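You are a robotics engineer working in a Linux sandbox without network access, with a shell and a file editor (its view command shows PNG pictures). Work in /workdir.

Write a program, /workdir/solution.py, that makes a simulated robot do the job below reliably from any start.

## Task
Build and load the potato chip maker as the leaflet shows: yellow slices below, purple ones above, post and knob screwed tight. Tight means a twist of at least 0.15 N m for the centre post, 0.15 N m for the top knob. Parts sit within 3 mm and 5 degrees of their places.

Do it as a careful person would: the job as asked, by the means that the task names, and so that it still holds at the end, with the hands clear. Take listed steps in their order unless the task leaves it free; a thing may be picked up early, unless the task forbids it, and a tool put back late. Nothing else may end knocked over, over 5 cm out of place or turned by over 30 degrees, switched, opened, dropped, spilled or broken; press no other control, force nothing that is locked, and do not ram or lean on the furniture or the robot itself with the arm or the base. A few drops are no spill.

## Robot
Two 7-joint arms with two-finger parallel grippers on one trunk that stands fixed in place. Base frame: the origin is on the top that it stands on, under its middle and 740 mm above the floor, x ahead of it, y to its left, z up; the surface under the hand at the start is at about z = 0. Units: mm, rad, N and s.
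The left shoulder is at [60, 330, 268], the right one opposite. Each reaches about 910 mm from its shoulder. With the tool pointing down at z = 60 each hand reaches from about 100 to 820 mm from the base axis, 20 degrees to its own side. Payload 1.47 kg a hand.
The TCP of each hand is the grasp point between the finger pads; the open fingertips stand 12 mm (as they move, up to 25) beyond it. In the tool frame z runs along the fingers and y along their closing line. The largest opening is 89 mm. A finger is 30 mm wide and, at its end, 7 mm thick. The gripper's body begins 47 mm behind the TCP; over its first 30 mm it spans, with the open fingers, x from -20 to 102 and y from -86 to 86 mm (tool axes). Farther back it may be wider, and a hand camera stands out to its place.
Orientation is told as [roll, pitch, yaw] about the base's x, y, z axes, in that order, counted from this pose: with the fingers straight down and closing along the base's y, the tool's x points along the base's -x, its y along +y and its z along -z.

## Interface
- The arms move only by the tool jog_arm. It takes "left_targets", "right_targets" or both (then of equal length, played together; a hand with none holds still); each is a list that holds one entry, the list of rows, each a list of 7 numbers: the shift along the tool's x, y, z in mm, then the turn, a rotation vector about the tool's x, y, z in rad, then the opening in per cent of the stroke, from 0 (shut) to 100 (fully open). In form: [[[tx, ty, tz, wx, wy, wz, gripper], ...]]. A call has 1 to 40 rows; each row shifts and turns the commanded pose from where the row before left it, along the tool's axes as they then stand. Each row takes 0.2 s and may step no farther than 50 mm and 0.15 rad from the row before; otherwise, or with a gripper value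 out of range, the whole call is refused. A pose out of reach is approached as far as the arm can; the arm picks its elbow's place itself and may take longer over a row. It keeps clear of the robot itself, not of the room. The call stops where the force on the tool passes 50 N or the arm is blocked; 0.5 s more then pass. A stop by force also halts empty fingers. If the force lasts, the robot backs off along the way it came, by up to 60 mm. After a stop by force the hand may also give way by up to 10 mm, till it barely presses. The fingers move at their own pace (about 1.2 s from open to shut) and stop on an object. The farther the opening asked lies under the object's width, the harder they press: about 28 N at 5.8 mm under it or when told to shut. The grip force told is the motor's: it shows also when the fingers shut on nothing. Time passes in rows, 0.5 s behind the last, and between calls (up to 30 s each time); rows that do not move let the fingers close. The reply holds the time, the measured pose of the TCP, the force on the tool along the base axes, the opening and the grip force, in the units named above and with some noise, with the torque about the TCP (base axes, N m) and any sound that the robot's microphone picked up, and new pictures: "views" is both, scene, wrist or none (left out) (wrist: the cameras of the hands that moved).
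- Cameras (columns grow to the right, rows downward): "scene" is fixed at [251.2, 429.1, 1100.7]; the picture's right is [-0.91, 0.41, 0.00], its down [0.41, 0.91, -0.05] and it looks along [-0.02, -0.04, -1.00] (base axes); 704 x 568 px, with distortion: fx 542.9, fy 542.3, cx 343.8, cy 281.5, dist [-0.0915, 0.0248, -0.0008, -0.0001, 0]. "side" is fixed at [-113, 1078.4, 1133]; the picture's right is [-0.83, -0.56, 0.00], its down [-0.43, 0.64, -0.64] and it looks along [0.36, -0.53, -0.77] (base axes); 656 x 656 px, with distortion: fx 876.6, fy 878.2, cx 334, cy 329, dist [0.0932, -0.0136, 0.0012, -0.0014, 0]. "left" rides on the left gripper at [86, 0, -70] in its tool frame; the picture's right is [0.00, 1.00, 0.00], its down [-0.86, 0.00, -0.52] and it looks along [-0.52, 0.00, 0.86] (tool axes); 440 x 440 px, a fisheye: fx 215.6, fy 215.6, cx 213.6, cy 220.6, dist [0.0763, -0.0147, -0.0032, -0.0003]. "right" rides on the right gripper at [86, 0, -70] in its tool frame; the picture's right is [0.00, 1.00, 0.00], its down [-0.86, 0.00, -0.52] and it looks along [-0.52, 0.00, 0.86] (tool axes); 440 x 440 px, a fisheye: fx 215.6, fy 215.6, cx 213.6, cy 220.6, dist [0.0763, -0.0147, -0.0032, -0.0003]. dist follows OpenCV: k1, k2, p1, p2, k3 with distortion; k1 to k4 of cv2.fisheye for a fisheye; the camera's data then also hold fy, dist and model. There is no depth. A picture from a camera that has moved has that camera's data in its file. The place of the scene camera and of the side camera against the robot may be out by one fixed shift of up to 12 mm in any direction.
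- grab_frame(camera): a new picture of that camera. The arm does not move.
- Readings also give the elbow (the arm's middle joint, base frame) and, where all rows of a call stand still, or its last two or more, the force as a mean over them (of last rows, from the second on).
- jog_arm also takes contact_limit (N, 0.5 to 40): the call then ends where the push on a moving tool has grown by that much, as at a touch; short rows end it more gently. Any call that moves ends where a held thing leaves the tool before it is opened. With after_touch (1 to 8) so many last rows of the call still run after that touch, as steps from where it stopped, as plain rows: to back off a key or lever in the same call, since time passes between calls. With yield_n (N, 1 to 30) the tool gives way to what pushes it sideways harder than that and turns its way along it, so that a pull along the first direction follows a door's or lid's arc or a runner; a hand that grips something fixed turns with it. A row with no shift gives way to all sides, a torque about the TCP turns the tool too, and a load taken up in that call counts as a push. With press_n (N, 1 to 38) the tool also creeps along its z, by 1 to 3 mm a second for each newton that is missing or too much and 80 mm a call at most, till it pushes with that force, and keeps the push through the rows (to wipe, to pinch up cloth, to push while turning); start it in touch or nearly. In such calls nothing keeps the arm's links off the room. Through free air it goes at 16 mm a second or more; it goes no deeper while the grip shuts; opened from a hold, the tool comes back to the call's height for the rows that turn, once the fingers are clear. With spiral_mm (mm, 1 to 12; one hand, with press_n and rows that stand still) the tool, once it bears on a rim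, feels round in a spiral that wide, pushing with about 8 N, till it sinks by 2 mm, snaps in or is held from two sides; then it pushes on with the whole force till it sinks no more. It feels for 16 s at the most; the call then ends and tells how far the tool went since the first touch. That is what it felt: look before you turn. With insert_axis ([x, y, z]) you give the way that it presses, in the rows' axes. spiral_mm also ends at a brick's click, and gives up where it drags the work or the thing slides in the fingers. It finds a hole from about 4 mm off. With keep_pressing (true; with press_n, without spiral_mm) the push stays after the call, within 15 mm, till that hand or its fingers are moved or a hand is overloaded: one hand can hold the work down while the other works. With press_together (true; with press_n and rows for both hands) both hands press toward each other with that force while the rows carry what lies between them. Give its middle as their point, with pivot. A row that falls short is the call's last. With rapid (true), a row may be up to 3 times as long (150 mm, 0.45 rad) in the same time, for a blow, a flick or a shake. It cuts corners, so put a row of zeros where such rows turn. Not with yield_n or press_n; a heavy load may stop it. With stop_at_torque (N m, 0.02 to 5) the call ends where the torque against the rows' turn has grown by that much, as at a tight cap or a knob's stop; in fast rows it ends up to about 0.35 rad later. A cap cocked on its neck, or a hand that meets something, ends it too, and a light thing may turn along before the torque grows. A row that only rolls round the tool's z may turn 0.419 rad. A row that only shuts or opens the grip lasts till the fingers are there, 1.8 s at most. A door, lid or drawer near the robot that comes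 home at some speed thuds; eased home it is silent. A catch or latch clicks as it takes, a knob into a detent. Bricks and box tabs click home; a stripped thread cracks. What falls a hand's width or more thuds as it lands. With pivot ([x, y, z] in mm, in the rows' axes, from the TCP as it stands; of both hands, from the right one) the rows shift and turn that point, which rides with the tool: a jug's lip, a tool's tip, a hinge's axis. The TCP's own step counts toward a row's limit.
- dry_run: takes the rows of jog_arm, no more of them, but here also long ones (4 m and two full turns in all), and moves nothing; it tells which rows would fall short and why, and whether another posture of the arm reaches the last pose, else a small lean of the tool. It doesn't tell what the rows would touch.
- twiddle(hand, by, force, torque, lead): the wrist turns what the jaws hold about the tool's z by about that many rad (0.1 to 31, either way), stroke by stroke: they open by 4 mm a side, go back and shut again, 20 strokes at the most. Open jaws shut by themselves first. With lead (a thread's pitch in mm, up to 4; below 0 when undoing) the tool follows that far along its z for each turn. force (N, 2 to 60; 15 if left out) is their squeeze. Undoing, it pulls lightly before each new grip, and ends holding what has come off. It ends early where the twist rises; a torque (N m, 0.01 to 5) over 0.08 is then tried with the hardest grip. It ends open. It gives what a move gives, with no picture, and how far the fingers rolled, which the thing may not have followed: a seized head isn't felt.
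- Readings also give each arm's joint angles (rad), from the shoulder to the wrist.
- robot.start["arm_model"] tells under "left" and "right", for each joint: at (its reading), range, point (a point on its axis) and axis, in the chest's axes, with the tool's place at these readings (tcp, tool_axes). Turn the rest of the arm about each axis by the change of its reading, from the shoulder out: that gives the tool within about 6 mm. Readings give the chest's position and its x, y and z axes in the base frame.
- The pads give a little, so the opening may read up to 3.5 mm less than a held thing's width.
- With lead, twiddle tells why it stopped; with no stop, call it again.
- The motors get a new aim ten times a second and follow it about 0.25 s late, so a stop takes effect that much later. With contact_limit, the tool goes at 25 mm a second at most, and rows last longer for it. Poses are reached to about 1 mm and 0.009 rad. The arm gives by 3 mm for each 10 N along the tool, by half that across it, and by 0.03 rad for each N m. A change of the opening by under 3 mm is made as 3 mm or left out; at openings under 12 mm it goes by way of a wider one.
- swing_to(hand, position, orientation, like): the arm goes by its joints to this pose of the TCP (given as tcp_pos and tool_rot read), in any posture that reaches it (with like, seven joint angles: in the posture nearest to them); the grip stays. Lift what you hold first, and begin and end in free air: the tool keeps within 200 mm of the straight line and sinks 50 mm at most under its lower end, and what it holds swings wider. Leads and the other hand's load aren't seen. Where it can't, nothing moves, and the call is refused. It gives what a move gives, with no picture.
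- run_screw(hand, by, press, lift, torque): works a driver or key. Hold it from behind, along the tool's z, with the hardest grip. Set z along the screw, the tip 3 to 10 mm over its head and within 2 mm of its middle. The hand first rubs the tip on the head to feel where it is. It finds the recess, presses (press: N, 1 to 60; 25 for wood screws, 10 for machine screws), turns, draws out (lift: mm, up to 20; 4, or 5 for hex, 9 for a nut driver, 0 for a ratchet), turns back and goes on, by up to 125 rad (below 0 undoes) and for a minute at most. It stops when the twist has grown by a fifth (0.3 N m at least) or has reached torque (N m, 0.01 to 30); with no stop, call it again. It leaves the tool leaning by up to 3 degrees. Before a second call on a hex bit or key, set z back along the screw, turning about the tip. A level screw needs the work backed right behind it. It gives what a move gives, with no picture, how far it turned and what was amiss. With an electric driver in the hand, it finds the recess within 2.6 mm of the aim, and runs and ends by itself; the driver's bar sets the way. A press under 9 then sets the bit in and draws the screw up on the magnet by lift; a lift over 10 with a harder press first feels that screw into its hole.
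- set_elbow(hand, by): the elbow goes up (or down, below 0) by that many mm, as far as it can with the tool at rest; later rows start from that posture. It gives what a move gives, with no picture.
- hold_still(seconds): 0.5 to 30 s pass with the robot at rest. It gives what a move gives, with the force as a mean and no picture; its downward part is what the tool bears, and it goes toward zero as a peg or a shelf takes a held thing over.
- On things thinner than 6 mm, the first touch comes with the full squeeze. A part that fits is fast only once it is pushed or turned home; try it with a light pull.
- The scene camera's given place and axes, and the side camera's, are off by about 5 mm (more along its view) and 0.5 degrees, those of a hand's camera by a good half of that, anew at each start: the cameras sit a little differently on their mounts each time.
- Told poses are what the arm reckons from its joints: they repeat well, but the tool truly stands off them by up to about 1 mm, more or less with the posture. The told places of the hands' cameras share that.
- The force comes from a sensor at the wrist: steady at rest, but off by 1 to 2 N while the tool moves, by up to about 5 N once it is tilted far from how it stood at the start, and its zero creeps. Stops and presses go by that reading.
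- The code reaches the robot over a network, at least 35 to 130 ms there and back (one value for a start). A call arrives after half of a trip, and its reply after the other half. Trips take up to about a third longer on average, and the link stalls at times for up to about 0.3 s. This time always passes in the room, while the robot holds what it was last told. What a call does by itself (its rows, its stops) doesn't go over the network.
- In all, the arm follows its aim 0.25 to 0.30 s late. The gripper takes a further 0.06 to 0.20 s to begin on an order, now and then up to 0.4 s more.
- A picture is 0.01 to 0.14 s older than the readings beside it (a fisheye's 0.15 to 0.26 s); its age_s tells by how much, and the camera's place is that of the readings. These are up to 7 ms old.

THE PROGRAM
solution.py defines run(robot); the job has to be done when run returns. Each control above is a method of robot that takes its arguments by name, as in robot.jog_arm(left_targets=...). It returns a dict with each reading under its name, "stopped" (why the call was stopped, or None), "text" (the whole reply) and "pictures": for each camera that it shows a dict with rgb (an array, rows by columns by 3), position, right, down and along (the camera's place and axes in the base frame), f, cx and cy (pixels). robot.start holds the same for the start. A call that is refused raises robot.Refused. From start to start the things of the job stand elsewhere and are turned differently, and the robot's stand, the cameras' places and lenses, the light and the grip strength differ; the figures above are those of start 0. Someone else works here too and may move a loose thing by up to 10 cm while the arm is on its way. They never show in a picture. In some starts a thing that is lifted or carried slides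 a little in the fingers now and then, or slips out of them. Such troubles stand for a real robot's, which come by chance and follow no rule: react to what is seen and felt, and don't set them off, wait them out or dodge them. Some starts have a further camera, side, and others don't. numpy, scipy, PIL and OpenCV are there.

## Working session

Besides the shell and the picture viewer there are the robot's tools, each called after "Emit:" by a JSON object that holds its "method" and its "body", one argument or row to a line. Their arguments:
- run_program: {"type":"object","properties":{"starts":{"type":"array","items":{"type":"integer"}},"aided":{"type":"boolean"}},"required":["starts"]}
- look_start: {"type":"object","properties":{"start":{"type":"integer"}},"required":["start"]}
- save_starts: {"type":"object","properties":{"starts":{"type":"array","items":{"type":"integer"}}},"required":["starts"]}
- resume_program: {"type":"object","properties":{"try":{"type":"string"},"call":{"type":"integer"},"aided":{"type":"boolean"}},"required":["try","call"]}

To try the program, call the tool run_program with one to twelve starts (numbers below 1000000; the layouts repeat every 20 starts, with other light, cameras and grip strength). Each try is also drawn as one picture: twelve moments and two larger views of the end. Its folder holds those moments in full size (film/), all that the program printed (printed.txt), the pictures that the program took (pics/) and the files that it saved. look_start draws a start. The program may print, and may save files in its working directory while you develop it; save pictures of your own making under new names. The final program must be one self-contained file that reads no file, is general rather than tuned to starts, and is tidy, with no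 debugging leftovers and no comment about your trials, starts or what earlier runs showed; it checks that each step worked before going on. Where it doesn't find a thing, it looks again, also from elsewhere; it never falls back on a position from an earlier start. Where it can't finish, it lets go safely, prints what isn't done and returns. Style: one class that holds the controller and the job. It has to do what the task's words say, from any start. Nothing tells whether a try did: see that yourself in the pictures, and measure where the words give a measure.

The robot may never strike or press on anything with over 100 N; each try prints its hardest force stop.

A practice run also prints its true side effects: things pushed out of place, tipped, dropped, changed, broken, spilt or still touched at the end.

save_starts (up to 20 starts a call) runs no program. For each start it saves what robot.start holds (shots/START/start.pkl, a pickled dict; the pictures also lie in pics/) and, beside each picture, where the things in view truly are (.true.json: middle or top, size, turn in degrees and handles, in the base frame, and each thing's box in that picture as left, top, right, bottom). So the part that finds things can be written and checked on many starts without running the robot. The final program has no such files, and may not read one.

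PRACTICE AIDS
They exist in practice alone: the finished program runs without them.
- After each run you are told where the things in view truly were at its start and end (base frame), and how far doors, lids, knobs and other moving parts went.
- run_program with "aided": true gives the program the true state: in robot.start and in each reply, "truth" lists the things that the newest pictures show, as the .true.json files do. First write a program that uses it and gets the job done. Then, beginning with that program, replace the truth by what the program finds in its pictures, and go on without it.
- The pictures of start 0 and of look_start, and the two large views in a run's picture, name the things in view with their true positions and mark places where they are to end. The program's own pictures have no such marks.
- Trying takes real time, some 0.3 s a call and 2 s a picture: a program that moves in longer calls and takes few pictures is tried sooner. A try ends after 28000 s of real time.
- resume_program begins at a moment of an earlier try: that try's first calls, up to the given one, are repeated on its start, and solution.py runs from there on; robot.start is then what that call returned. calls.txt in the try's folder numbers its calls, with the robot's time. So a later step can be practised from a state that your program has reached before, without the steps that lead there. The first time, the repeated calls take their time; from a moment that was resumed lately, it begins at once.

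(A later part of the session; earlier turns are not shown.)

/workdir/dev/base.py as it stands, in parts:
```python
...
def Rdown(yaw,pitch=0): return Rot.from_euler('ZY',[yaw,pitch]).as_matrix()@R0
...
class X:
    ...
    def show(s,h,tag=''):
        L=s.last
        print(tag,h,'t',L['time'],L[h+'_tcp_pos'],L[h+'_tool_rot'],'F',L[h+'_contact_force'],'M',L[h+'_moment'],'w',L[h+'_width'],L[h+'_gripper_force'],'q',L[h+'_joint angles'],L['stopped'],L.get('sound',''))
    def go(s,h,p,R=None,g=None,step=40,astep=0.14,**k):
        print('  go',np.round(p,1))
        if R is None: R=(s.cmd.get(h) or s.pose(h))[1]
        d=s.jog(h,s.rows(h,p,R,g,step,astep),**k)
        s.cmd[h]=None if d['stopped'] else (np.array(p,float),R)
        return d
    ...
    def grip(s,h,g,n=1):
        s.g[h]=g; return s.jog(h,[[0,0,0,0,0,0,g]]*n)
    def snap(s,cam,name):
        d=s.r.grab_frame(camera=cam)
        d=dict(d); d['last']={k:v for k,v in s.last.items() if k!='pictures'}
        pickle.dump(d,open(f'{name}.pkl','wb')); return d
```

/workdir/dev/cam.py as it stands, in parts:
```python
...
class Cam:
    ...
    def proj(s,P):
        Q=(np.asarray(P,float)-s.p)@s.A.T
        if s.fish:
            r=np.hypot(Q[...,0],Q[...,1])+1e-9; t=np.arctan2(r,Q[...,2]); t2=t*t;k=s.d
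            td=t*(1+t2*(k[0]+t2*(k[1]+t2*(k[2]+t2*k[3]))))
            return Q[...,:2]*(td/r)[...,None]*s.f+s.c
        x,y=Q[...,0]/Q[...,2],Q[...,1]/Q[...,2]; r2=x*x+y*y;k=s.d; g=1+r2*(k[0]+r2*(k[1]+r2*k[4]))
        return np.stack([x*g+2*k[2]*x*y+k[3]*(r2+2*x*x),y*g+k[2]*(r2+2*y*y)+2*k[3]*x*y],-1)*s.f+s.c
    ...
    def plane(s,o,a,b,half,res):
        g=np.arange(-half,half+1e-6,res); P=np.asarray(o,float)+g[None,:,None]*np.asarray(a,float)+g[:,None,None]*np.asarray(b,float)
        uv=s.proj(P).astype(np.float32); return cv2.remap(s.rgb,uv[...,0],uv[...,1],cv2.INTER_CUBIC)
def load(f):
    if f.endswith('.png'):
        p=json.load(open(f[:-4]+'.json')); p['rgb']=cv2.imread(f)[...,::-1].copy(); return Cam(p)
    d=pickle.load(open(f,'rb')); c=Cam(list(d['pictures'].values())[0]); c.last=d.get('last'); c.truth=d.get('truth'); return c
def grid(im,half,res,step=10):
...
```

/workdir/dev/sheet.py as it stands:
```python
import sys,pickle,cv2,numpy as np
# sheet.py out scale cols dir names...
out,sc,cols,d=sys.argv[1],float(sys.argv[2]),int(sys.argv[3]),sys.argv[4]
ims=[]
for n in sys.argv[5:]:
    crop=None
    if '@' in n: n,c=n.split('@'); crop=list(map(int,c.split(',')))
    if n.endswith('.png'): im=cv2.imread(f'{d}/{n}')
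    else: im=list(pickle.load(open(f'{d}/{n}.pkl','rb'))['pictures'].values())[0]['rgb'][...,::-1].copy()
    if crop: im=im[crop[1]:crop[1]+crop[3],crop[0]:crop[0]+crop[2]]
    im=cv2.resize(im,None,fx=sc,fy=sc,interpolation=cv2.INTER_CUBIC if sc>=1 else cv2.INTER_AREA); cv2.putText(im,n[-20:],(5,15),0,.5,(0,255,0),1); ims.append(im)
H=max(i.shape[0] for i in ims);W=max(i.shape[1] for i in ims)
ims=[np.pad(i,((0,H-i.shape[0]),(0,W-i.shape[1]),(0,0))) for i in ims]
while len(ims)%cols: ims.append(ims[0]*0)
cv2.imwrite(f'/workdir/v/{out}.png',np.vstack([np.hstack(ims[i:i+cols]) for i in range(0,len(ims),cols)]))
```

View /workdir/v/a.png

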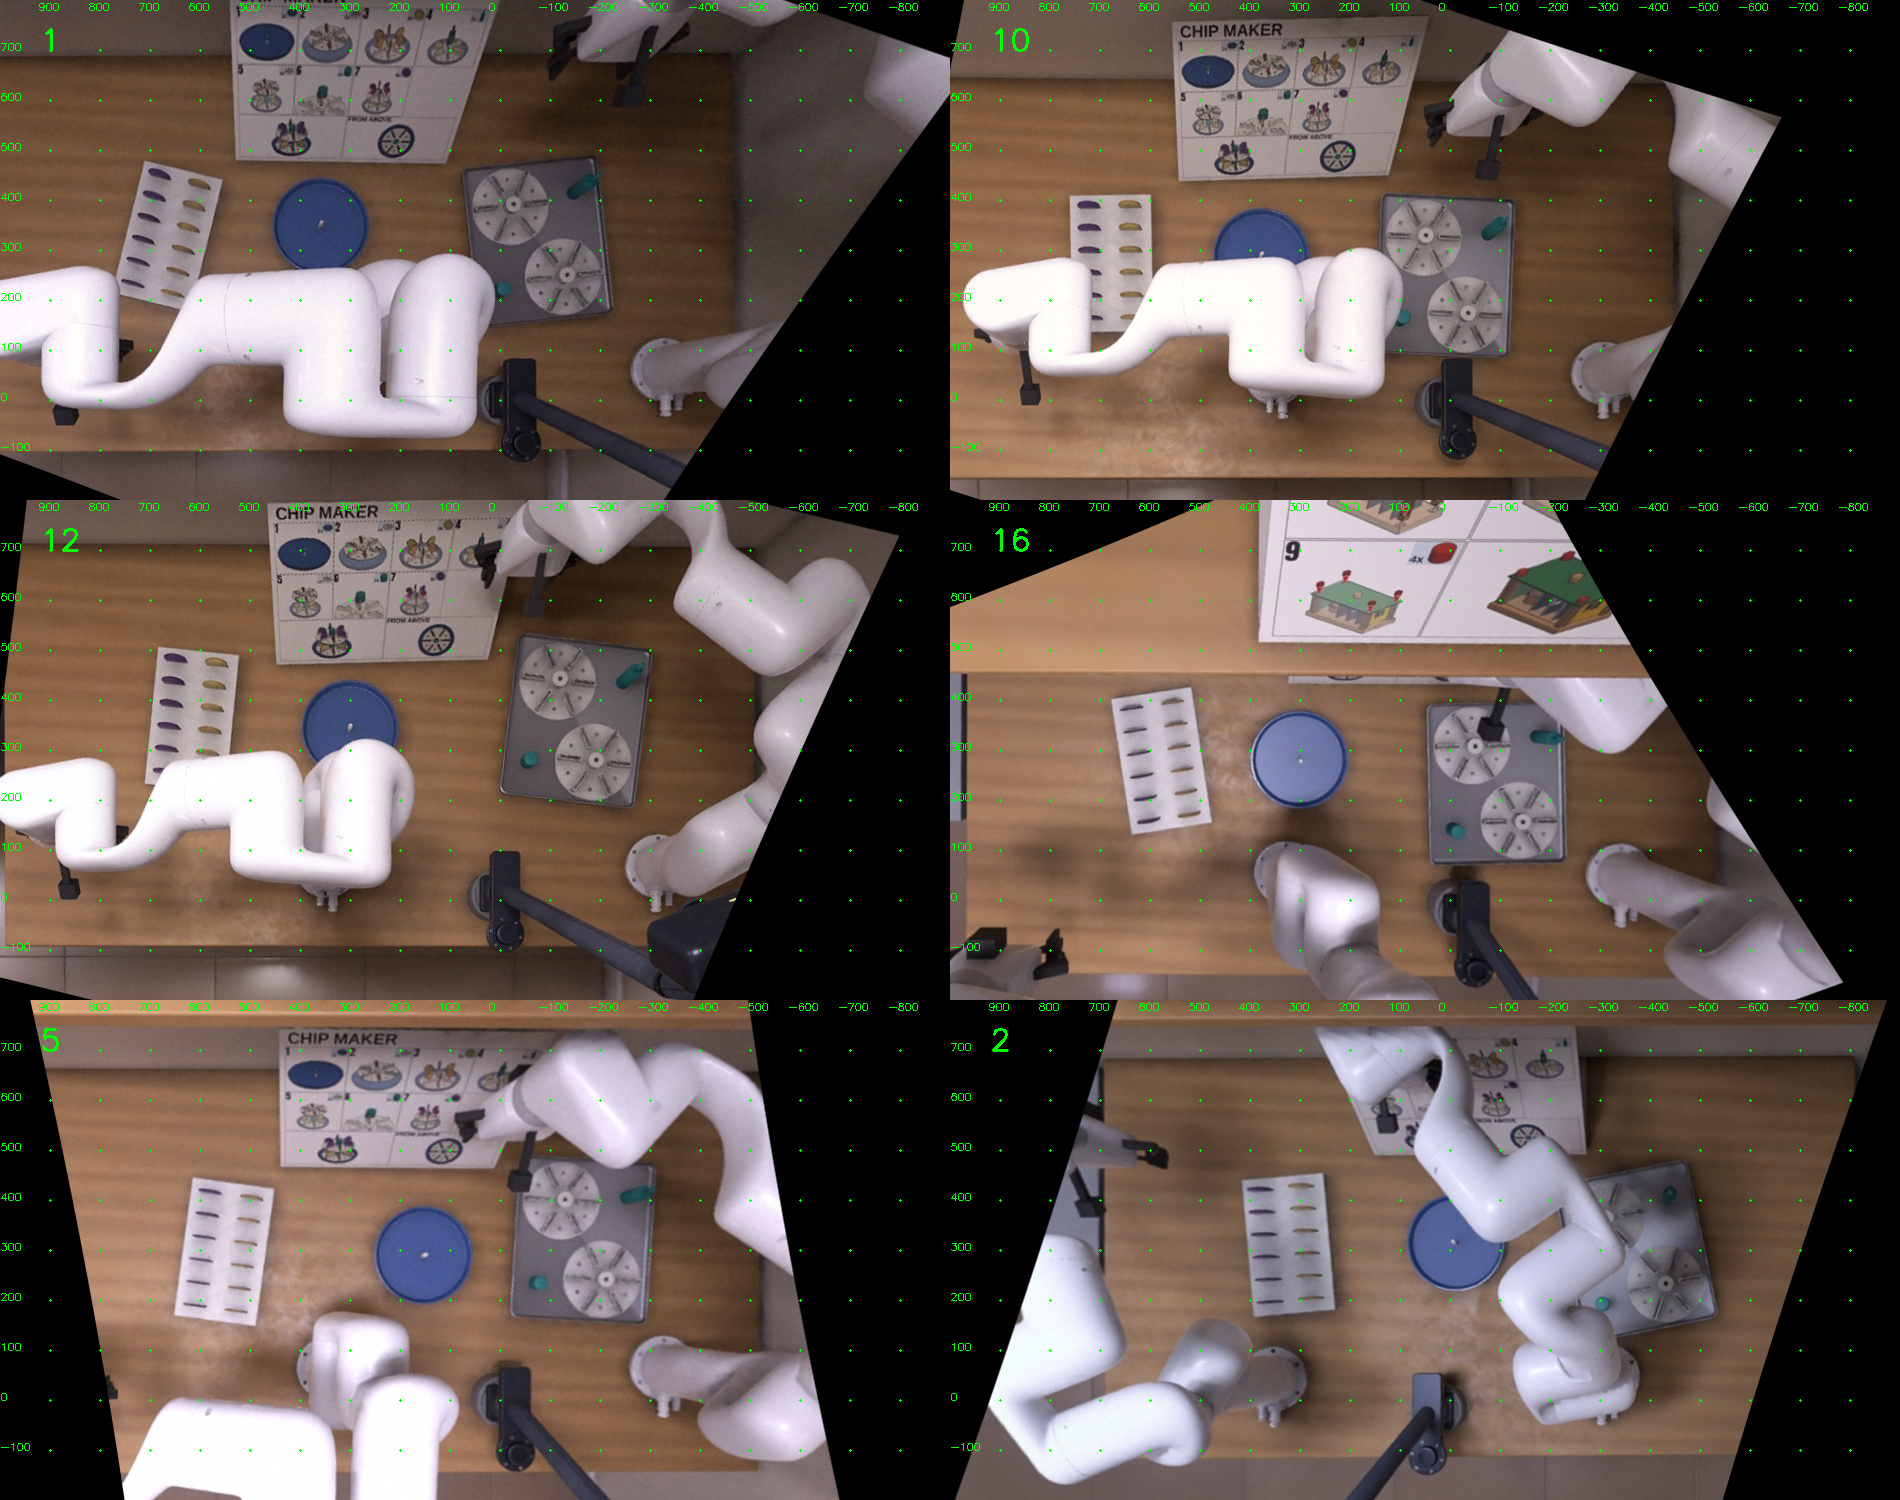

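View /workdir/v/b.png

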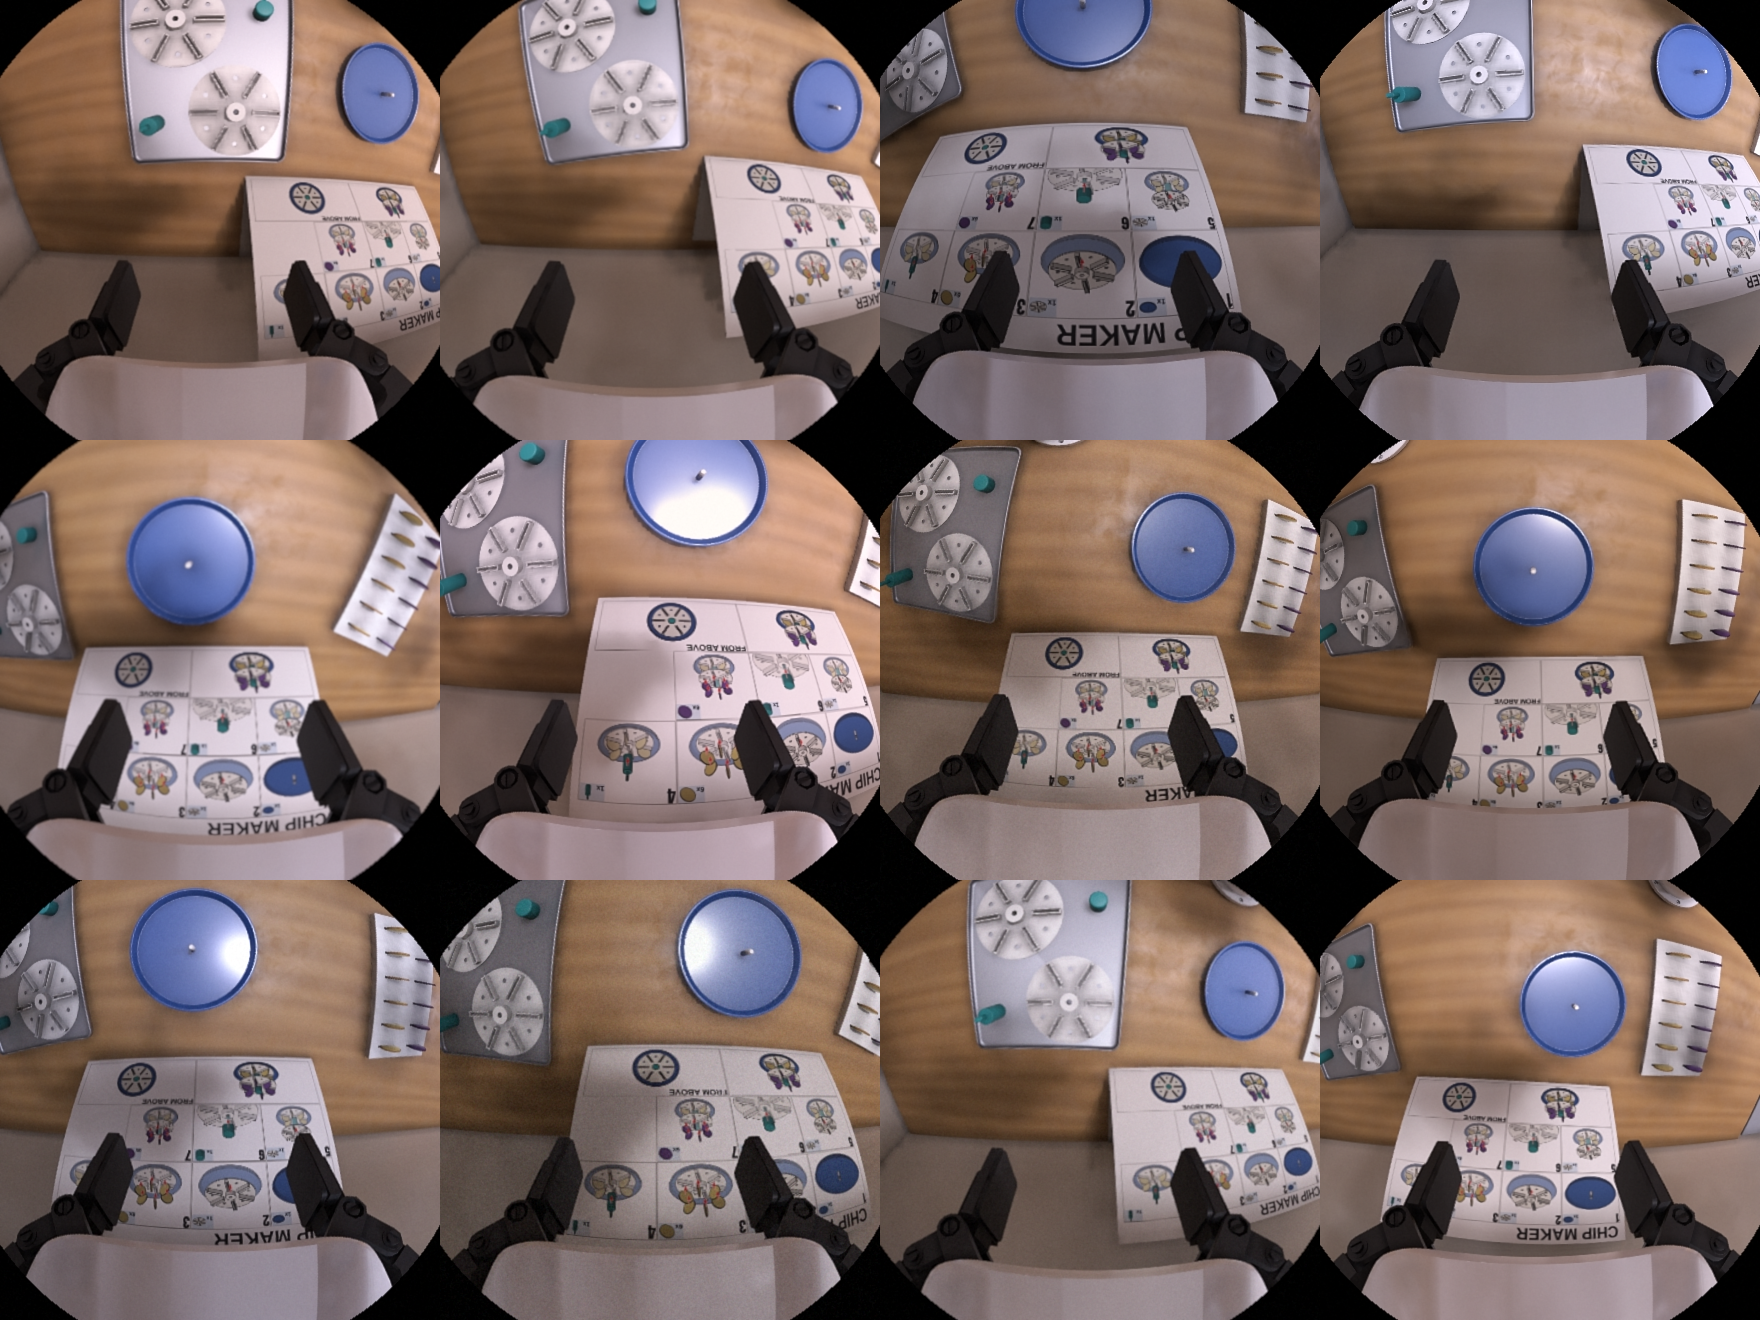

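```bash
cd /workdir; cat > dev/e4.py <<'EOF'
def run(robot):
    x=X(robot); h='right'
    T=robot.start['truth']
    rg=max([t for t in T if 'ring' in t['name']],key=lambda t:t['centre'][1]); c=np.array(rg['centre'][:2]); a=np.radians(rg['yaw'])
    d=np.array([t for t in T if 'dish' in t['name']][0]['centre'][:2]); po=np.array([t for t in T if 'post' in t['name']][0]['centre'][:2])
    U=lambda t:np.array([np.cos(t),np.sin(t)])
    x.go(h,[*d,150],Rdown(-0.3))
    for i,(yaw,off,z) in enumerate([(-0.3,20,120),(-0.3,10,62),(-1.8,10,62),(-3.3,10,62),(-3.3,40,110),(-1.8,0,150)]):
        x.go(h,[*(d+off*U(yaw)),z],Rdown(yaw)); x.grip(h,100); x.snap(h,f'dish{i}')
    for g in (60,40,20,0):
        x.grip(h,g); x.grip(h,g); x.snap(h,f'g{g}')
    def probe(p,z,yaw,tag):
        x.go(h,[*p,z+25],Rdown(yaw)); x.go(h,[*p,z+4]); x.go(h,[*p,z-8],contact_limit=2,step=0.5); x.grip(h,x.g[h],3); x.show(h,'PROBE '+tag); x.snap(h,'probe'+tag); x.go(h,[*p,z+35],Rdown(yaw))
    probe(d,65,-1.8,'stud'); probe(d+[0,-45],34,-1.8,'floor'); probe(d+[0,-93],45,-1.8,'rim'); probe(d+[0,-125],24,-1.8,'table')
    x.go(h,[*d,150],g=100)
    x.go(h,[*c,130],Rdown(a))
    for i,(yaw,off,z,tl) in enumerate([(a,20,120,0),(a,30,45,0),(a-1.05,35,45,0),(a-2.1,35,45,0),(a-3.1,35,45,0),(a-3.1,35,90,0),(a-1.57,20,50,-0.4),(a-1.57,70,40,-0.2),(a-1.57,0,50,0.4)]):
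        x.go(h,[*(c+off*U(yaw)),z],Rdown(yaw,tl)); x.grip(h,100); x.snap(h,f'ring{i}')
    x.go(h,[*c,80],Rdown(a),g=0)
    probe(c,46,a,'hub'); probe(c+52*U(a+3.14),46,a,'slot'); probe(c+55*U(a+3.14+0.52),31,a+.52,'plate')
    x.go(h,[*c,130],Rdown(a),g=100);x.go(h,[*po,130])
    for i,(yaw,off,z) in enumerate([(a,30,120),(a,0,80),(a-1.57,0,80),(a-1.57,60,120)]):
        x.go(h,[*(po+off*U(yaw)),z],Rdown(yaw)); x.grip(h,100); x.snap(h,f'post{i}')
    k=c+Rot.from_euler('z',a+np.radians(92)).apply([-144,35,0])[:2]
    x.go(h,[*(k+[45,0]),120],Rdown(a))
    for i,(yaw,off,z) in enumerate([(a,30,70),(a+0.8,20,45)]):
        x.go(h,[*(k+[45,0]+off*U(yaw)),z],Rdown(yaw)); x.grip(h,100); x.snap(h,f'knob{i}')
EOF
cat dev/base.py dev/e4.py > solution.py
```

```text
(no output)
```

Emit:
{"method": "run_program", "body": {
  "starts": [4,8,18,9],
  "aided": true
}}

```text
start 4: the program ran to its end; ended at 135 s after 124 calls; force stops 0; side effects: none; picture: runs/005_start4/film.png
truly, at the start (base frame, mm): drip dish middle [342.0, 1.0, 21.0], turned -159.0 degrees; slotted ring middle [269.0, -412.0, 13.0], turned -92.0 degrees; yellow potato slice middle [224.0, 361.0, 28.0], turned -108.0 degrees; yellow potato slice middle [266.0, 348.0, 28.0], turned -108.0 degrees; yellow potato slice middle [308.0, 334.0, 28.0], turned -108.0 degrees; yellow potato slice middle [350.0, 321.0, 28.0], turned -108.0 degrees; yellow potato slice middle [391.0, 307.0, 28.0], turned -108.0 degrees; yellow potato slice middle [433.0, 294.0, 28.0], turned -108.0 degrees; slotted ring middle [422.0, -327.0, 13.0], turned -92.0 degrees; purple potato slice middle [248.0, 437.0, 28.0], turned -108.0 degrees; purple potato slice middle [290.0, 424.0, 28.0], turned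 -108.0 degrees; purple potato slice middle [332.0, 410.0, 28.0], turned -108.0 degrees; purple potato slice middle [374.0, 397.0, 28.0], turned -108.0 degrees; purple potato slice middle [416.0, 384.0, 28.0], turned -108.0 degrees; purple potato slice middle [458.0, 370.0, 28.0], turned -108.0 degrees; centre post middle [432.0, -458.0, 49.0], turned 88.0 degrees
truly, at the end (base frame, mm): drip dish middle [342.0, 1.0, 21.0], turned -159.0 degrees; slotted ring middle [269.0, -412.0, 13.0], turned -92.0 degrees; yellow potato slice middle [224.0, 361.0, 28.0], turned -108.0 degrees; yellow potato slice middle [266.0, 348.0, 28.0], turned -108.0 degrees; yellow potato slice middle [308.0, 334.0, 28.0], turned -108.0 degrees; yellow potato slice middle [350.0, 321.0, 28.0], turned -108.0 degrees; yellow potato slice middle [391.0, 307.0, 28.0], turned -108.0 degrees; yellow potato slice middle [433.0, 294.0, 28.0], turned -108.0 degrees; slotted ring middle [422.0, -327.0, 13.0], turned -92.0 degrees; purple potato slice middle [248.0, 437.0, 28.0], turned -108.0 degrees; purple potato slice middle [290.0, 424.0, 28.0], turned -108.0 degrees; purple potato slice middle [332.0, 410.0, 28.0], turned -108.0 degrees; purple potato slice middle [374.0, 397.0, 28.0], turned -108.0 degrees; purple potato slice middle [416.0, 384.0, 28.0], turned -108.0 degrees; purple potato slice middle [458.0, 370.0, 28.0], turned -108.0 degrees; centre post middle [432.0, -458.0, 49.0], turned 88.0 degrees

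start 8: the program ran to its end; ended at 133 s after 124 calls; force stops 0; side effects: none; picture: runs/005_start8/film.png
truly, at the start (base frame, mm): drip dish middle [330.0, -1.0, 21.0], turned 86.0 degrees; slotted ring middle [234.0, -375.0, 13.0], turned -87.0 degrees; yellow potato slice middle [245.0, 340.0, 28.0], turned -82.0 degrees; yellow potato slice middle [289.0, 346.0, 28.0], turned -82.0 degrees; yellow potato slice middle [332.0, 352.0, 28.0], turned -82.0 degrees; yellow potato slice middle [376.0, 358.0, 28.0], turned -82.0 degrees; yellow potato slice middle [419.0, 364.0, 28.0], turned -82.0 degrees; yellow potato slice middle [463.0, 369.0, 28.0], turned -82.0 degrees; slotted ring middle [380.0, -278.0, 13.0], turned -87.0 degrees; purple potato slice middle [234.0, 419.0, 28.0], turned -82.0 degrees; purple potato slice middle [278.0, 425.0, 28.0], turned -82.0 degrees; purple potato slice middle [321.0, 431.0, 28.0], turned -82.0 degrees; purple potato slice middle [365.0, 437.0, 28.0], turned -82.0 degrees; purple potato slice middle [409.0, 443.0, 28.0], turned -82.0 degrees; purple potato slice middle [452.0, 449.0, 28.0], turned -82.0 degrees; centre post middle [401.0, -407.0, 49.0], turned 93.0 degrees
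truly, at the end (base frame, mm): drip dish middle [330.0, -1.0, 21.0], turned 86.0 degrees; slotted ring middle [234.0, -375.0, 13.0], turned -87.0 degrees; yellow potato slice middle [245.0, 340.0, 28.0], turned -82.0 degrees; yellow potato slice middle [289.0, 346.0, 28.0], turned -82.0 degrees; yellow potato slice middle [332.0, 352.0, 28.0], turned -82.0 degrees; yellow potato slice middle [376.0, 358.0, 28.0], turned -82.0 degrees; yellow potato slice middle [419.0, 364.0, 28.0], turned -82.0 degrees; yellow potato slice middle [463.0, 369.0, 28.0], turned -82.0 degrees; slotted ring middle [380.0, -278.0, 13.0], turned -87.0 degrees; purple potato slice middle [234.0, 419.0, 28.0], turned -82.0 degrees; purple potato slice middle [278.0, 425.0, 28.0], turned -82.0 degrees; purple potato slice middle [321.0, 431.0, 28.0], turned -82.0 degrees; purple potato slice middle [365.0, 437.0, 28.0], turned -82.0 degrees; purple potato slice middle [409.0, 443.0, 28.0], turned -82.0 degrees; purple potato slice middle [452.0, 449.0, 28.0], turned -82.0 degrees; centre post middle [401.0, -407.0, 49.0], turned 93.0 degrees

start 18: the program ran to its end; ended at 129 s after 124 calls; force stops 0; side effects: none; picture: runs/005_start18/film.png
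truly, at the start (base frame, mm): drip dish middle [343.0, 99.0, 21.0], turned 169.0 degrees; slotted ring middle [255.0, -406.0, 13.0], turned -92.0 degrees; yellow potato slice middle [244.0, 330.0, 28.0], turned -86.0 degrees; yellow potato slice middle [288.0, 333.0, 28.0], turned -86.0 degrees; yellow potato slice middle [332.0, 337.0, 28.0], turned -86.0 degrees; yellow potato slice middle [376.0, 340.0, 28.0], turned -86.0 degrees; yellow potato slice middle [419.0, 343.0, 28.0], turned -86.0 degrees; yellow potato slice middle [463.0, 347.0, 28.0], turned -86.0 degrees; slotted ring middle [407.0, -321.0, 13.0], turned -92.0 degrees; purple potato slice middle [238.0, 410.0, 28.0], turned -86.0 degrees; purple potato slice middle [282.0, 413.0, 28.0], turned -86.0 degrees; purple potato slice middle [326.0, 416.0, 28.0], turned -86.0 degrees; purple potato slice middle [370.0, 420.0, 28.0], turned -86.0 degrees; purple potato slice middle [413.0, 423.0, 28.0], turned -86.0 degrees; purple potato slice middle [457.0, 426.0, 28.0], turned -86.0 degrees; centre post middle [418.0, -451.0, 49.0], turned 88.0 degrees
truly, at the end (base frame, mm): drip dish middle [343.0, 99.0, 21.0], turned 169.0 degrees; slotted ring middle [255.0, -406.0, 13.0], turned -92.0 degrees; yellow potato slice middle [244.0, 330.0, 28.0], turned -86.0 degrees; yellow potato slice middle [288.0, 333.0, 28.0], turned -86.0 degrees; yellow potato slice middle [332.0, 337.0, 28.0], turned -86.0 degrees; yellow potato slice middle [376.0, 340.0, 28.0], turned -86.0 degrees; yellow potato slice middle [419.0, 343.0, 28.0], turned -86.0 degrees; yellow potato slice middle [463.0, 347.0, 28.0], turned -86.0 degrees; slotted ring middle [408.0, -321.0, 13.0], turned -92.0 degrees; purple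 potato slice middle [238.0, 410.0, 28.0], turned -86.0 degrees; purple potato slice middle [282.0, 413.0, 28.0], turned -86.0 degrees; purple potato slice middle [326.0, 416.0, 28.0], turned -86.0 degrees; purple potato slice middle [370.0, 420.0, 28.0], turned -86.0 degrees; purple potato slice middle [413.0, 423.0, 28.0], turned -86.0 degrees; purple potato slice middle [457.0, 426.0, 28.0], turned -86.0 degrees; centre post middle [418.0, -451.0, 49.0], turned 88.0 degrees

start 9: the program ran to its end; ended at 136 s after 124 calls; force stops 0; side effects: none; picture: runs/005_start9/film.png
truly, at the start (base frame, mm): drip dish middle [357.0, 194.0, 21.0], turned -19.0 degrees; slotted ring middle [270.0, -244.0, 13.0], turned -100.0 degrees; yellow potato slice middle [226.0, 488.0, 28.0], turned -101.0 degrees; yellow potato slice middle [269.0, 480.0, 28.0], turned -101.0 degrees; yellow potato slice middle [312.0, 471.0, 28.0], turned -101.0 degrees; yellow potato slice middle [355.0, 463.0, 28.0], turned -101.0 degrees; yellow potato slice middle [399.0, 455.0, 28.0], turned -101.0 degrees; yellow potato slice middle [442.0, 447.0, 28.0], turned -101.0 degrees; slotted ring middle [434.0, -183.0, 13.0], turned -100.0 degrees; purple potato slice middle [241.0, 566.0, 28.0], turned -101.0 degrees; purple potato slice middle [284.0, 558.0, 28.0], turned -101.0 degrees; purple potato slice middle [327.0, 550.0, 28.0], turned -101.0 degrees; purple potato slice middle [370.0, 542.0, 28.0], turned -101.0 degrees; purple potato slice middle [413.0, 533.0, 28.0], turned -101.0 degrees; purple potato slice middle [457.0, 525.0, 28.0], turned -101.0 degrees; centre post middle [425.0, -313.0, 49.0], turned 80.0 degrees
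truly, at the end (base frame, mm): drip dish middle [357.0, 194.0, 21.0], turned -19.0 degrees; slotted ring middle [270.0, -244.0, 13.0], turned -100.0 degrees; yellow potato slice middle [226.0, 488.0, 28.0], turned -101.0 degrees; yellow potato slice middle [269.0, 480.0, 28.0], turned -101.0 degrees; yellow potato slice middle [312.0, 471.0, 28.0], turned -101.0 degrees; yellow potato slice middle [355.0, 463.0, 28.0], turned -101.0 degrees; yellow potato slice middle [399.0, 455.0, 28.0], turned -101.0 degrees; yellow potato slice middle [442.0, 447.0, 28.0], turned -101.0 degrees; slotted ring middle [434.0, -183.0, 13.0], turned -100.0 degrees; purple potato slice middle [241.0, 566.0, 28.0], turned -101.0 degrees; purple potato slice middle [284.0, 558.0, 28.0], turned -101.0 degrees; purple potato slice middle [327.0, 550.0, 28.0], turned -101.0 degrees; purple potato slice middle [370.0, 542.0, 28.0], turned -101.0 degrees; purple potato slice middle [413.0, 533.0, 28.0], turned -101.0 degrees; purple potato slice middle [457.0, 525.0, 28.0], turned -101.0 degrees; centre post middle [425.0, -313.0, 49.0], turned 80.0 degrees
```

```bash
cd /workdir; ls runs; grep -h PROBE runs/00[5-9]*/log.txt | sed -E "s/ M .*//"
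```

```text
002_start4
003_start4
004_start4
005_start18
005_start4
005_start8
005_start9
PROBE stud right t 32.9 [343.2, 98.8, 65.1] [0.005, 0.0, -1.801] F [-0.1, 0.6, 0.2]
PROBE floor right t 39.4 [343.1, 53.9, 34.3] [-0.002, -0.003, -1.801] F [-0.2, 0.5, 0.4]
PROBE rim right t 46.7 [343.4, 5.6, 44.2] [-0.002, 0.003, -1.8] F [0.1, -0.2, 0.5]
PROBE table right t 53.2 [343.0, -25.9, 24.4] [-0.002, 0.004, -1.801] F [0.2, -0.1, 0.6]
PROBE hub right t 93.8 [407.6, -321.1, 46.3] [0.001, -0.002, -1.606] F [-0.2, 0.3, 0.6]
PROBE slot right t 101.1 [408.0, -268.6, 44.4] [0.0, -0.002, -1.599] F [0.2, -0.4, 0.9]
PROBE plate right t 107.9 [381.7, -272.5, 31.2] [0.001, -0.002, -1.089] F [0.3, 0.1, 1.4]
PROBE stud right t 34.6 [342.0, 0.8, 65.5] [0.0, -0.001, -1.801] F [-0.3, -0.1, 0.7]
PROBE floor right t 41.9 [342.1, -44.1, 34.4] [0.0, -0.001, -1.801] F [0.0, 0.1, 0.3]
PROBE rim right t 49.3 [342.1, -92.1, 44.6] [0.0, -0.001, -1.801] F [0.0, 0.0, 1.1]
PROBE table right t 55.7 [342.1, -123.8, 24.8] [0.0, -0.001, -1.801] F [-0.3, 0.3, 0.2]
PROBE hub right t 97.4 [422.2, -326.8, 46.3] [0.002, 0.004, -1.604] F [0.0, 0.2, 0.2]
PROBE slot right t 105.1 [423.7, -275.4, 44.3] [0.0, 0.0, -1.602] F [-0.3, 0.1, 0.9]
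PROBE plate right t 112.3 [396.5, -278.3, 31.5] [0.0, 0.002, -1.084] F [0.1, 0.3, 0.8]
PROBE stud right t 35.2 [330.1, -0.5, 65.4] [-0.002, 0.004, -1.801] F [0.2, -0.2, 0.1]
PROBE floor right t 42.2 [330.5, -46.2, 34.8] [0.002, -0.004, -1.801] F [0.3, 0.0, 0.0]
PROBE rim right t 49.4 [330.1, -94.4, 44.6] [-0.002, 0.004, -1.801] F [0.0, 0.0, 0.1]
PROBE table right t 56.0 [329.7, -126.7, 24.6] [0.004, -0.003, -1.801] F [0.1, -0.2, 0.0]
PROBE hub right t 94.8 [381.2, -277.7, 46.3] [-0.002, -0.002, -1.515] F [0.5, 0.1, 0.3]
PROBE slot right t 102.6 [376.8, -225.8, 44.7] [-0.002, -0.002, -1.515] F [0.0, -0.1, 0.8]
PROBE plate right t 109.6 [350.6, -231.8, 31.7] [0.002, 0.0, -0.997] F [0.2, -0.1, 0.4]
PROBE stud right t 36.8 [356.9, 193.9, 65.6] [0.005, 0.002, -1.798] F [0.3, -0.1, 0.3]
PROBE floor right t 43.5 [357.3, 148.9, 34.5] [-0.004, -0.002, -1.799] F [-0.1, 0.0, 0.2]
PROBE rim right t 51.4 [357.0, 101.1, 44.7] [-0.004, -0.002, -1.799] F [0.2, 0.1, 0.2]
PROBE table right t 58.3 [356.6, 68.8, 24.8] [0.003, 0.005, -1.801] F [0.0, 0.1, 0.3]
PROBE hub right t 98.0 [432.6, -183.5, 46.4] [0.0, 0.0, -1.751] F [0.3, -0.1, 0.5]
PROBE slot right t 105.5 [443.2, -131.9, 44.7] [0.0, 0.0, -1.742] F [0.5, -0.2, 0.6]
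PROBE plate right t 112.9 [415.2, -130.7, 31.6] [0.0, -0.002, -1.227] F [0.2, -0.2, 0.5]
```

```bash
cd /workdir; cat > dev/ba.py <<'EOF'
import sys;sys.path.insert(0,'/workdir/dev')
from cam import *
import copy
from scipy.optimize import least_squares
from scipy.spatial.transform import Rotation as Rot
from scipy.ndimage import map_coordinates
def corr(c,m):
    d=copy.copy(c); d.p=c.p+m[:3]@c.A; d.A=Rot.from_rotvec(m[3:6]/100).as_matrix().T@c.A; return d
def circ(c,r,n):
    t=np.arange(n)*2*np.pi/n; u=np.stack([np.cos(t),np.sin(t),0*t],1); return np.asarray(c)+r*u,np.stack([-u[:,1],u[:,0],0*t],1)
def edges(img,uv,n,half,sign=0):
    s=np.arange(-half-1,half+1.01,.5); q=uv[:,None]+s[None,:,None]*n[:,None]
    pr=map_coordinates(img,[q[...,1],q[...,0]],order=3,mode='nearest'); g=pr[:,2:]-pr[:,:-2]; s=s[1:-1]
    g=np.abs(g) if np.isscalar(sign) and sign==0 else g*sign
    k=np.argmax((g*np.exp(-.5*(s/half/.9)**2))[:,1:-1],1)+1; i=np.arange(len(uv))
    for _ in range(3): k=np.clip(k+(g[i,k+1]>g[i,k])-1*((g[i,k-1]>g[i,k])&~(g[i,k+1]>g[i,k])),1,len(s)-2)
    a,b,c=g[i,k-1],g[i,k],g[i,k+1]; ok=(b>=a)&(b>=c)
    return s[k]+.25*(a-c)/np.minimum(a-2*b+c,-1e-6),b*ok
def free(uv): return (np.linalg.norm(uv-220,axis=1)<245)&(uv.min(1)>4)&(uv.max(1)<435)&((uv[:,1]<245)|((abs(uv[:,0]-213)<65)&(uv[:,1]<350)))
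def model(kind,x):
    if kind=='dish': return circ([x[10],x[11],x[9]+x[17]],x[12],120)
    c=np.array([x[6],x[7],x[9]+4]); L=[circ(c+[0,0,3],x[13],120),circ(c+[0,0,18],x[14],40),circ(c+[0,0,18],x[15],20)]
    for k in range(6):
        t=x[8]/100+np.pi/6+k*np.pi/3; L.append(circ(c+[x[16]*np.cos(t),x[16]*np.sin(t),3],x[18],12))
    return np.vstack([l[0] for l in L]),np.vstack([l[1] for l in L])
if __name__=='__main__':
  out={}
  for s in (4,8,18,9):
    d=f'/workdir/runs/005_start{s}/'
    V=[('dish',load(d+f'dish{i}.pkl')) for i in range(6)]+[('ring',load(d+f'ring{i}.pkl')) for i in range(9)]
    T=json.load(open(f'/workdir/shots/{s}/pics/000_right.true.json'))['things']
    rg=max([t for t in T if 'ring' in t['name']],key=lambda t:t['centre'][1]); di=[t for t in T if 'dish' in t['name']][0]
    x=np.array([0,0,0,0,0,0,*rg['centre'][:2],np.radians(rg['yaw'])*100,0,*di['centre'][:2],95,75,16,4.7,52,19.5,3.],float); x0=x.copy()
    sig=np.array([5,5,8,1,1,1,2,2,3,.7,2,2,.05,2,1,1,5,.5,1])
    for it,half in enumerate([16,10,5,3,8,6,4,3,2,2,2]):
        obs=[]
        for kind,c in (V[:6] if it<4 else V):
            cc=corr(c,x); P,Tn=model(kind,x); uv=cc.proj(P); t=cc.proj(P+.01*Tn)-uv; t/=np.linalg.norm(t,axis=1)[:,None]; n=np.stack([-t[:,1],t[:,0]],1)
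            f=cv2.GaussianBlur(c.rgb.astype(np.float32),(0,0),.6)
            off,st=edges(f[...,2]-f[...,0],uv,n,half,-1) if kind=='dish' else edges(f.mean(2),uv,n,half)
            ok=free(uv)&(st>4)
            if kind=='ring':
                out3=np.stack([Tn[:,1],-Tn[:,0],0*Tn[:,0]],1); face=((cc.p-P)*out3).sum(1)>0; i=np.arange(len(P))
                ok&=~(face&(i<120))&~(~face&(i>=180))
            obs.append((kind,c,ok,(uv+off[:,None]*n)[ok],n[ok]))
        def res(x): return [((corr(c,x).proj(model(k,x)[0][ok])-e)*n).sum(1) for k,c,ok,e,n in obs]
        x=least_squares(lambda x:np.concatenate(res(x)+[(x-x0)/sig]),x,loss='cauchy',f_scale=half/6).x
    np.set_printoptions(suppress=True,precision=2,linewidth=200)
    print(s,'mount',x[:6],'ring',x[6:10]-x0[6:10],'dish',x[10:12]-x0[10:12],'geo',x[12:]); print('   ',np.array([np.median(abs(r)) for r in res(x)]))
    out[s]=x
  pickle.dump(out,open('/workdir/dev/ba.pkl','wb'))
EOF
time python3 dev/ba.py
```

```text
4 mount [-0.87  1.8  10.82  0.26  0.26 -0.67] ring [-0.29 -0.12  0.23  1.06] dish [-0.39  0.34] geo [95.31 75.99 15.06  4.5  54.99 19.42  3.76]
    [0.07 0.12 0.17 0.13 0.12 0.16 0.15 0.13 0.32 0.23 0.14 0.28 0.26 0.22 0.13]
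8 mount [ 2.15  2.91  1.71 -0.05  0.49 -0.09] ring [ 0.96  0.06 -0.45  0.71] dish [1.33 1.1 ] geo [95.05 75.92 15.02  4.59 54.99 19.84  3.83]
    [0.12 0.13 0.15 0.11 0.12 0.13 0.11 0.23 0.13 0.21 0.14 0.18 0.27 0.16 0.1 ]
18 mount [-1.17  0.47 -3.71  0.2  -0.15  0.5 ] ring [-0.26  0.99  0.65  0.59] dish [-0.79  0.55] geo [95.36 75.93 15.08  4.38 55.02 19.21  3.74]
    [0.17 0.17 0.13 0.13 0.1  0.15 0.24 0.35 0.15 0.19 0.17 0.24 0.31 0.18 0.17]
9 mount [-2.99  1.26  0.88  0.24  0.1   0.29] ring [-0.7   1.5  -0.56  0.65] dish [-0.12  1.21] geo [95.13 75.9  15.01  4.55 54.98 19.78  3.82]
    [0.12 0.18 0.11 0.11 0.09 0.16 0.24 0.35 0.23 0.16 0.21 0.24 0.18 0.2  0.15]
real	0m11.625s
user	0m20.939s
sys	0m0.204s
```

```bash
cd /workdir; python3 dev/sheet.py a 3.2 2 runs/005_start8 dish5@60,215,310,160 g60@60,215,310,160 g20@60,215,310,160 g0@60,215,310,160
python3 -c "
import sys;sys.path.insert(0,'dev')
from ba import *
B=pickle.load(open('dev/ba.pkl','rb')); x=B[8]; d='runs/005_start8/'
a=x[8]/100;ims=[]
for n,k in [('ring1',3),('ring7',1),('ring3',1)]:
    c=corr(load(d+n+'.pkl'),x); t=a+k*np.pi/3;e1=np.array([np.cos(t),np.sin(t),0]);e2=np.array([-np.sin(t),np.cos(t),0]);o=np.array([x[6],x[7],x[9]+20])+52*e1
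    print(n,((c.p-o)@e1,(c.p-o)@e2,(c.p-o)[2]))
    im=grid(c.plane(o,e1,e2,30,.05),30,.05,2);ims.append(np.vstack([im[:14],im[430:770]]))
cv2.imwrite('v/b.png',np.vstack(ims)[...,::-1])
"
```

```text
ring1 (np.float64(1.326145569196607), np.float64(-2.7337020941886383), np.float64(95.134062668549))
ring7 (np.float64(-28.880885595901876), np.float64(12.034836624642796), np.float64(71.61508915652911))
ring3 (np.float64(-3.351325676069109), np.float64(-0.6368262018660601), np.float64(94.7388851333123))
```

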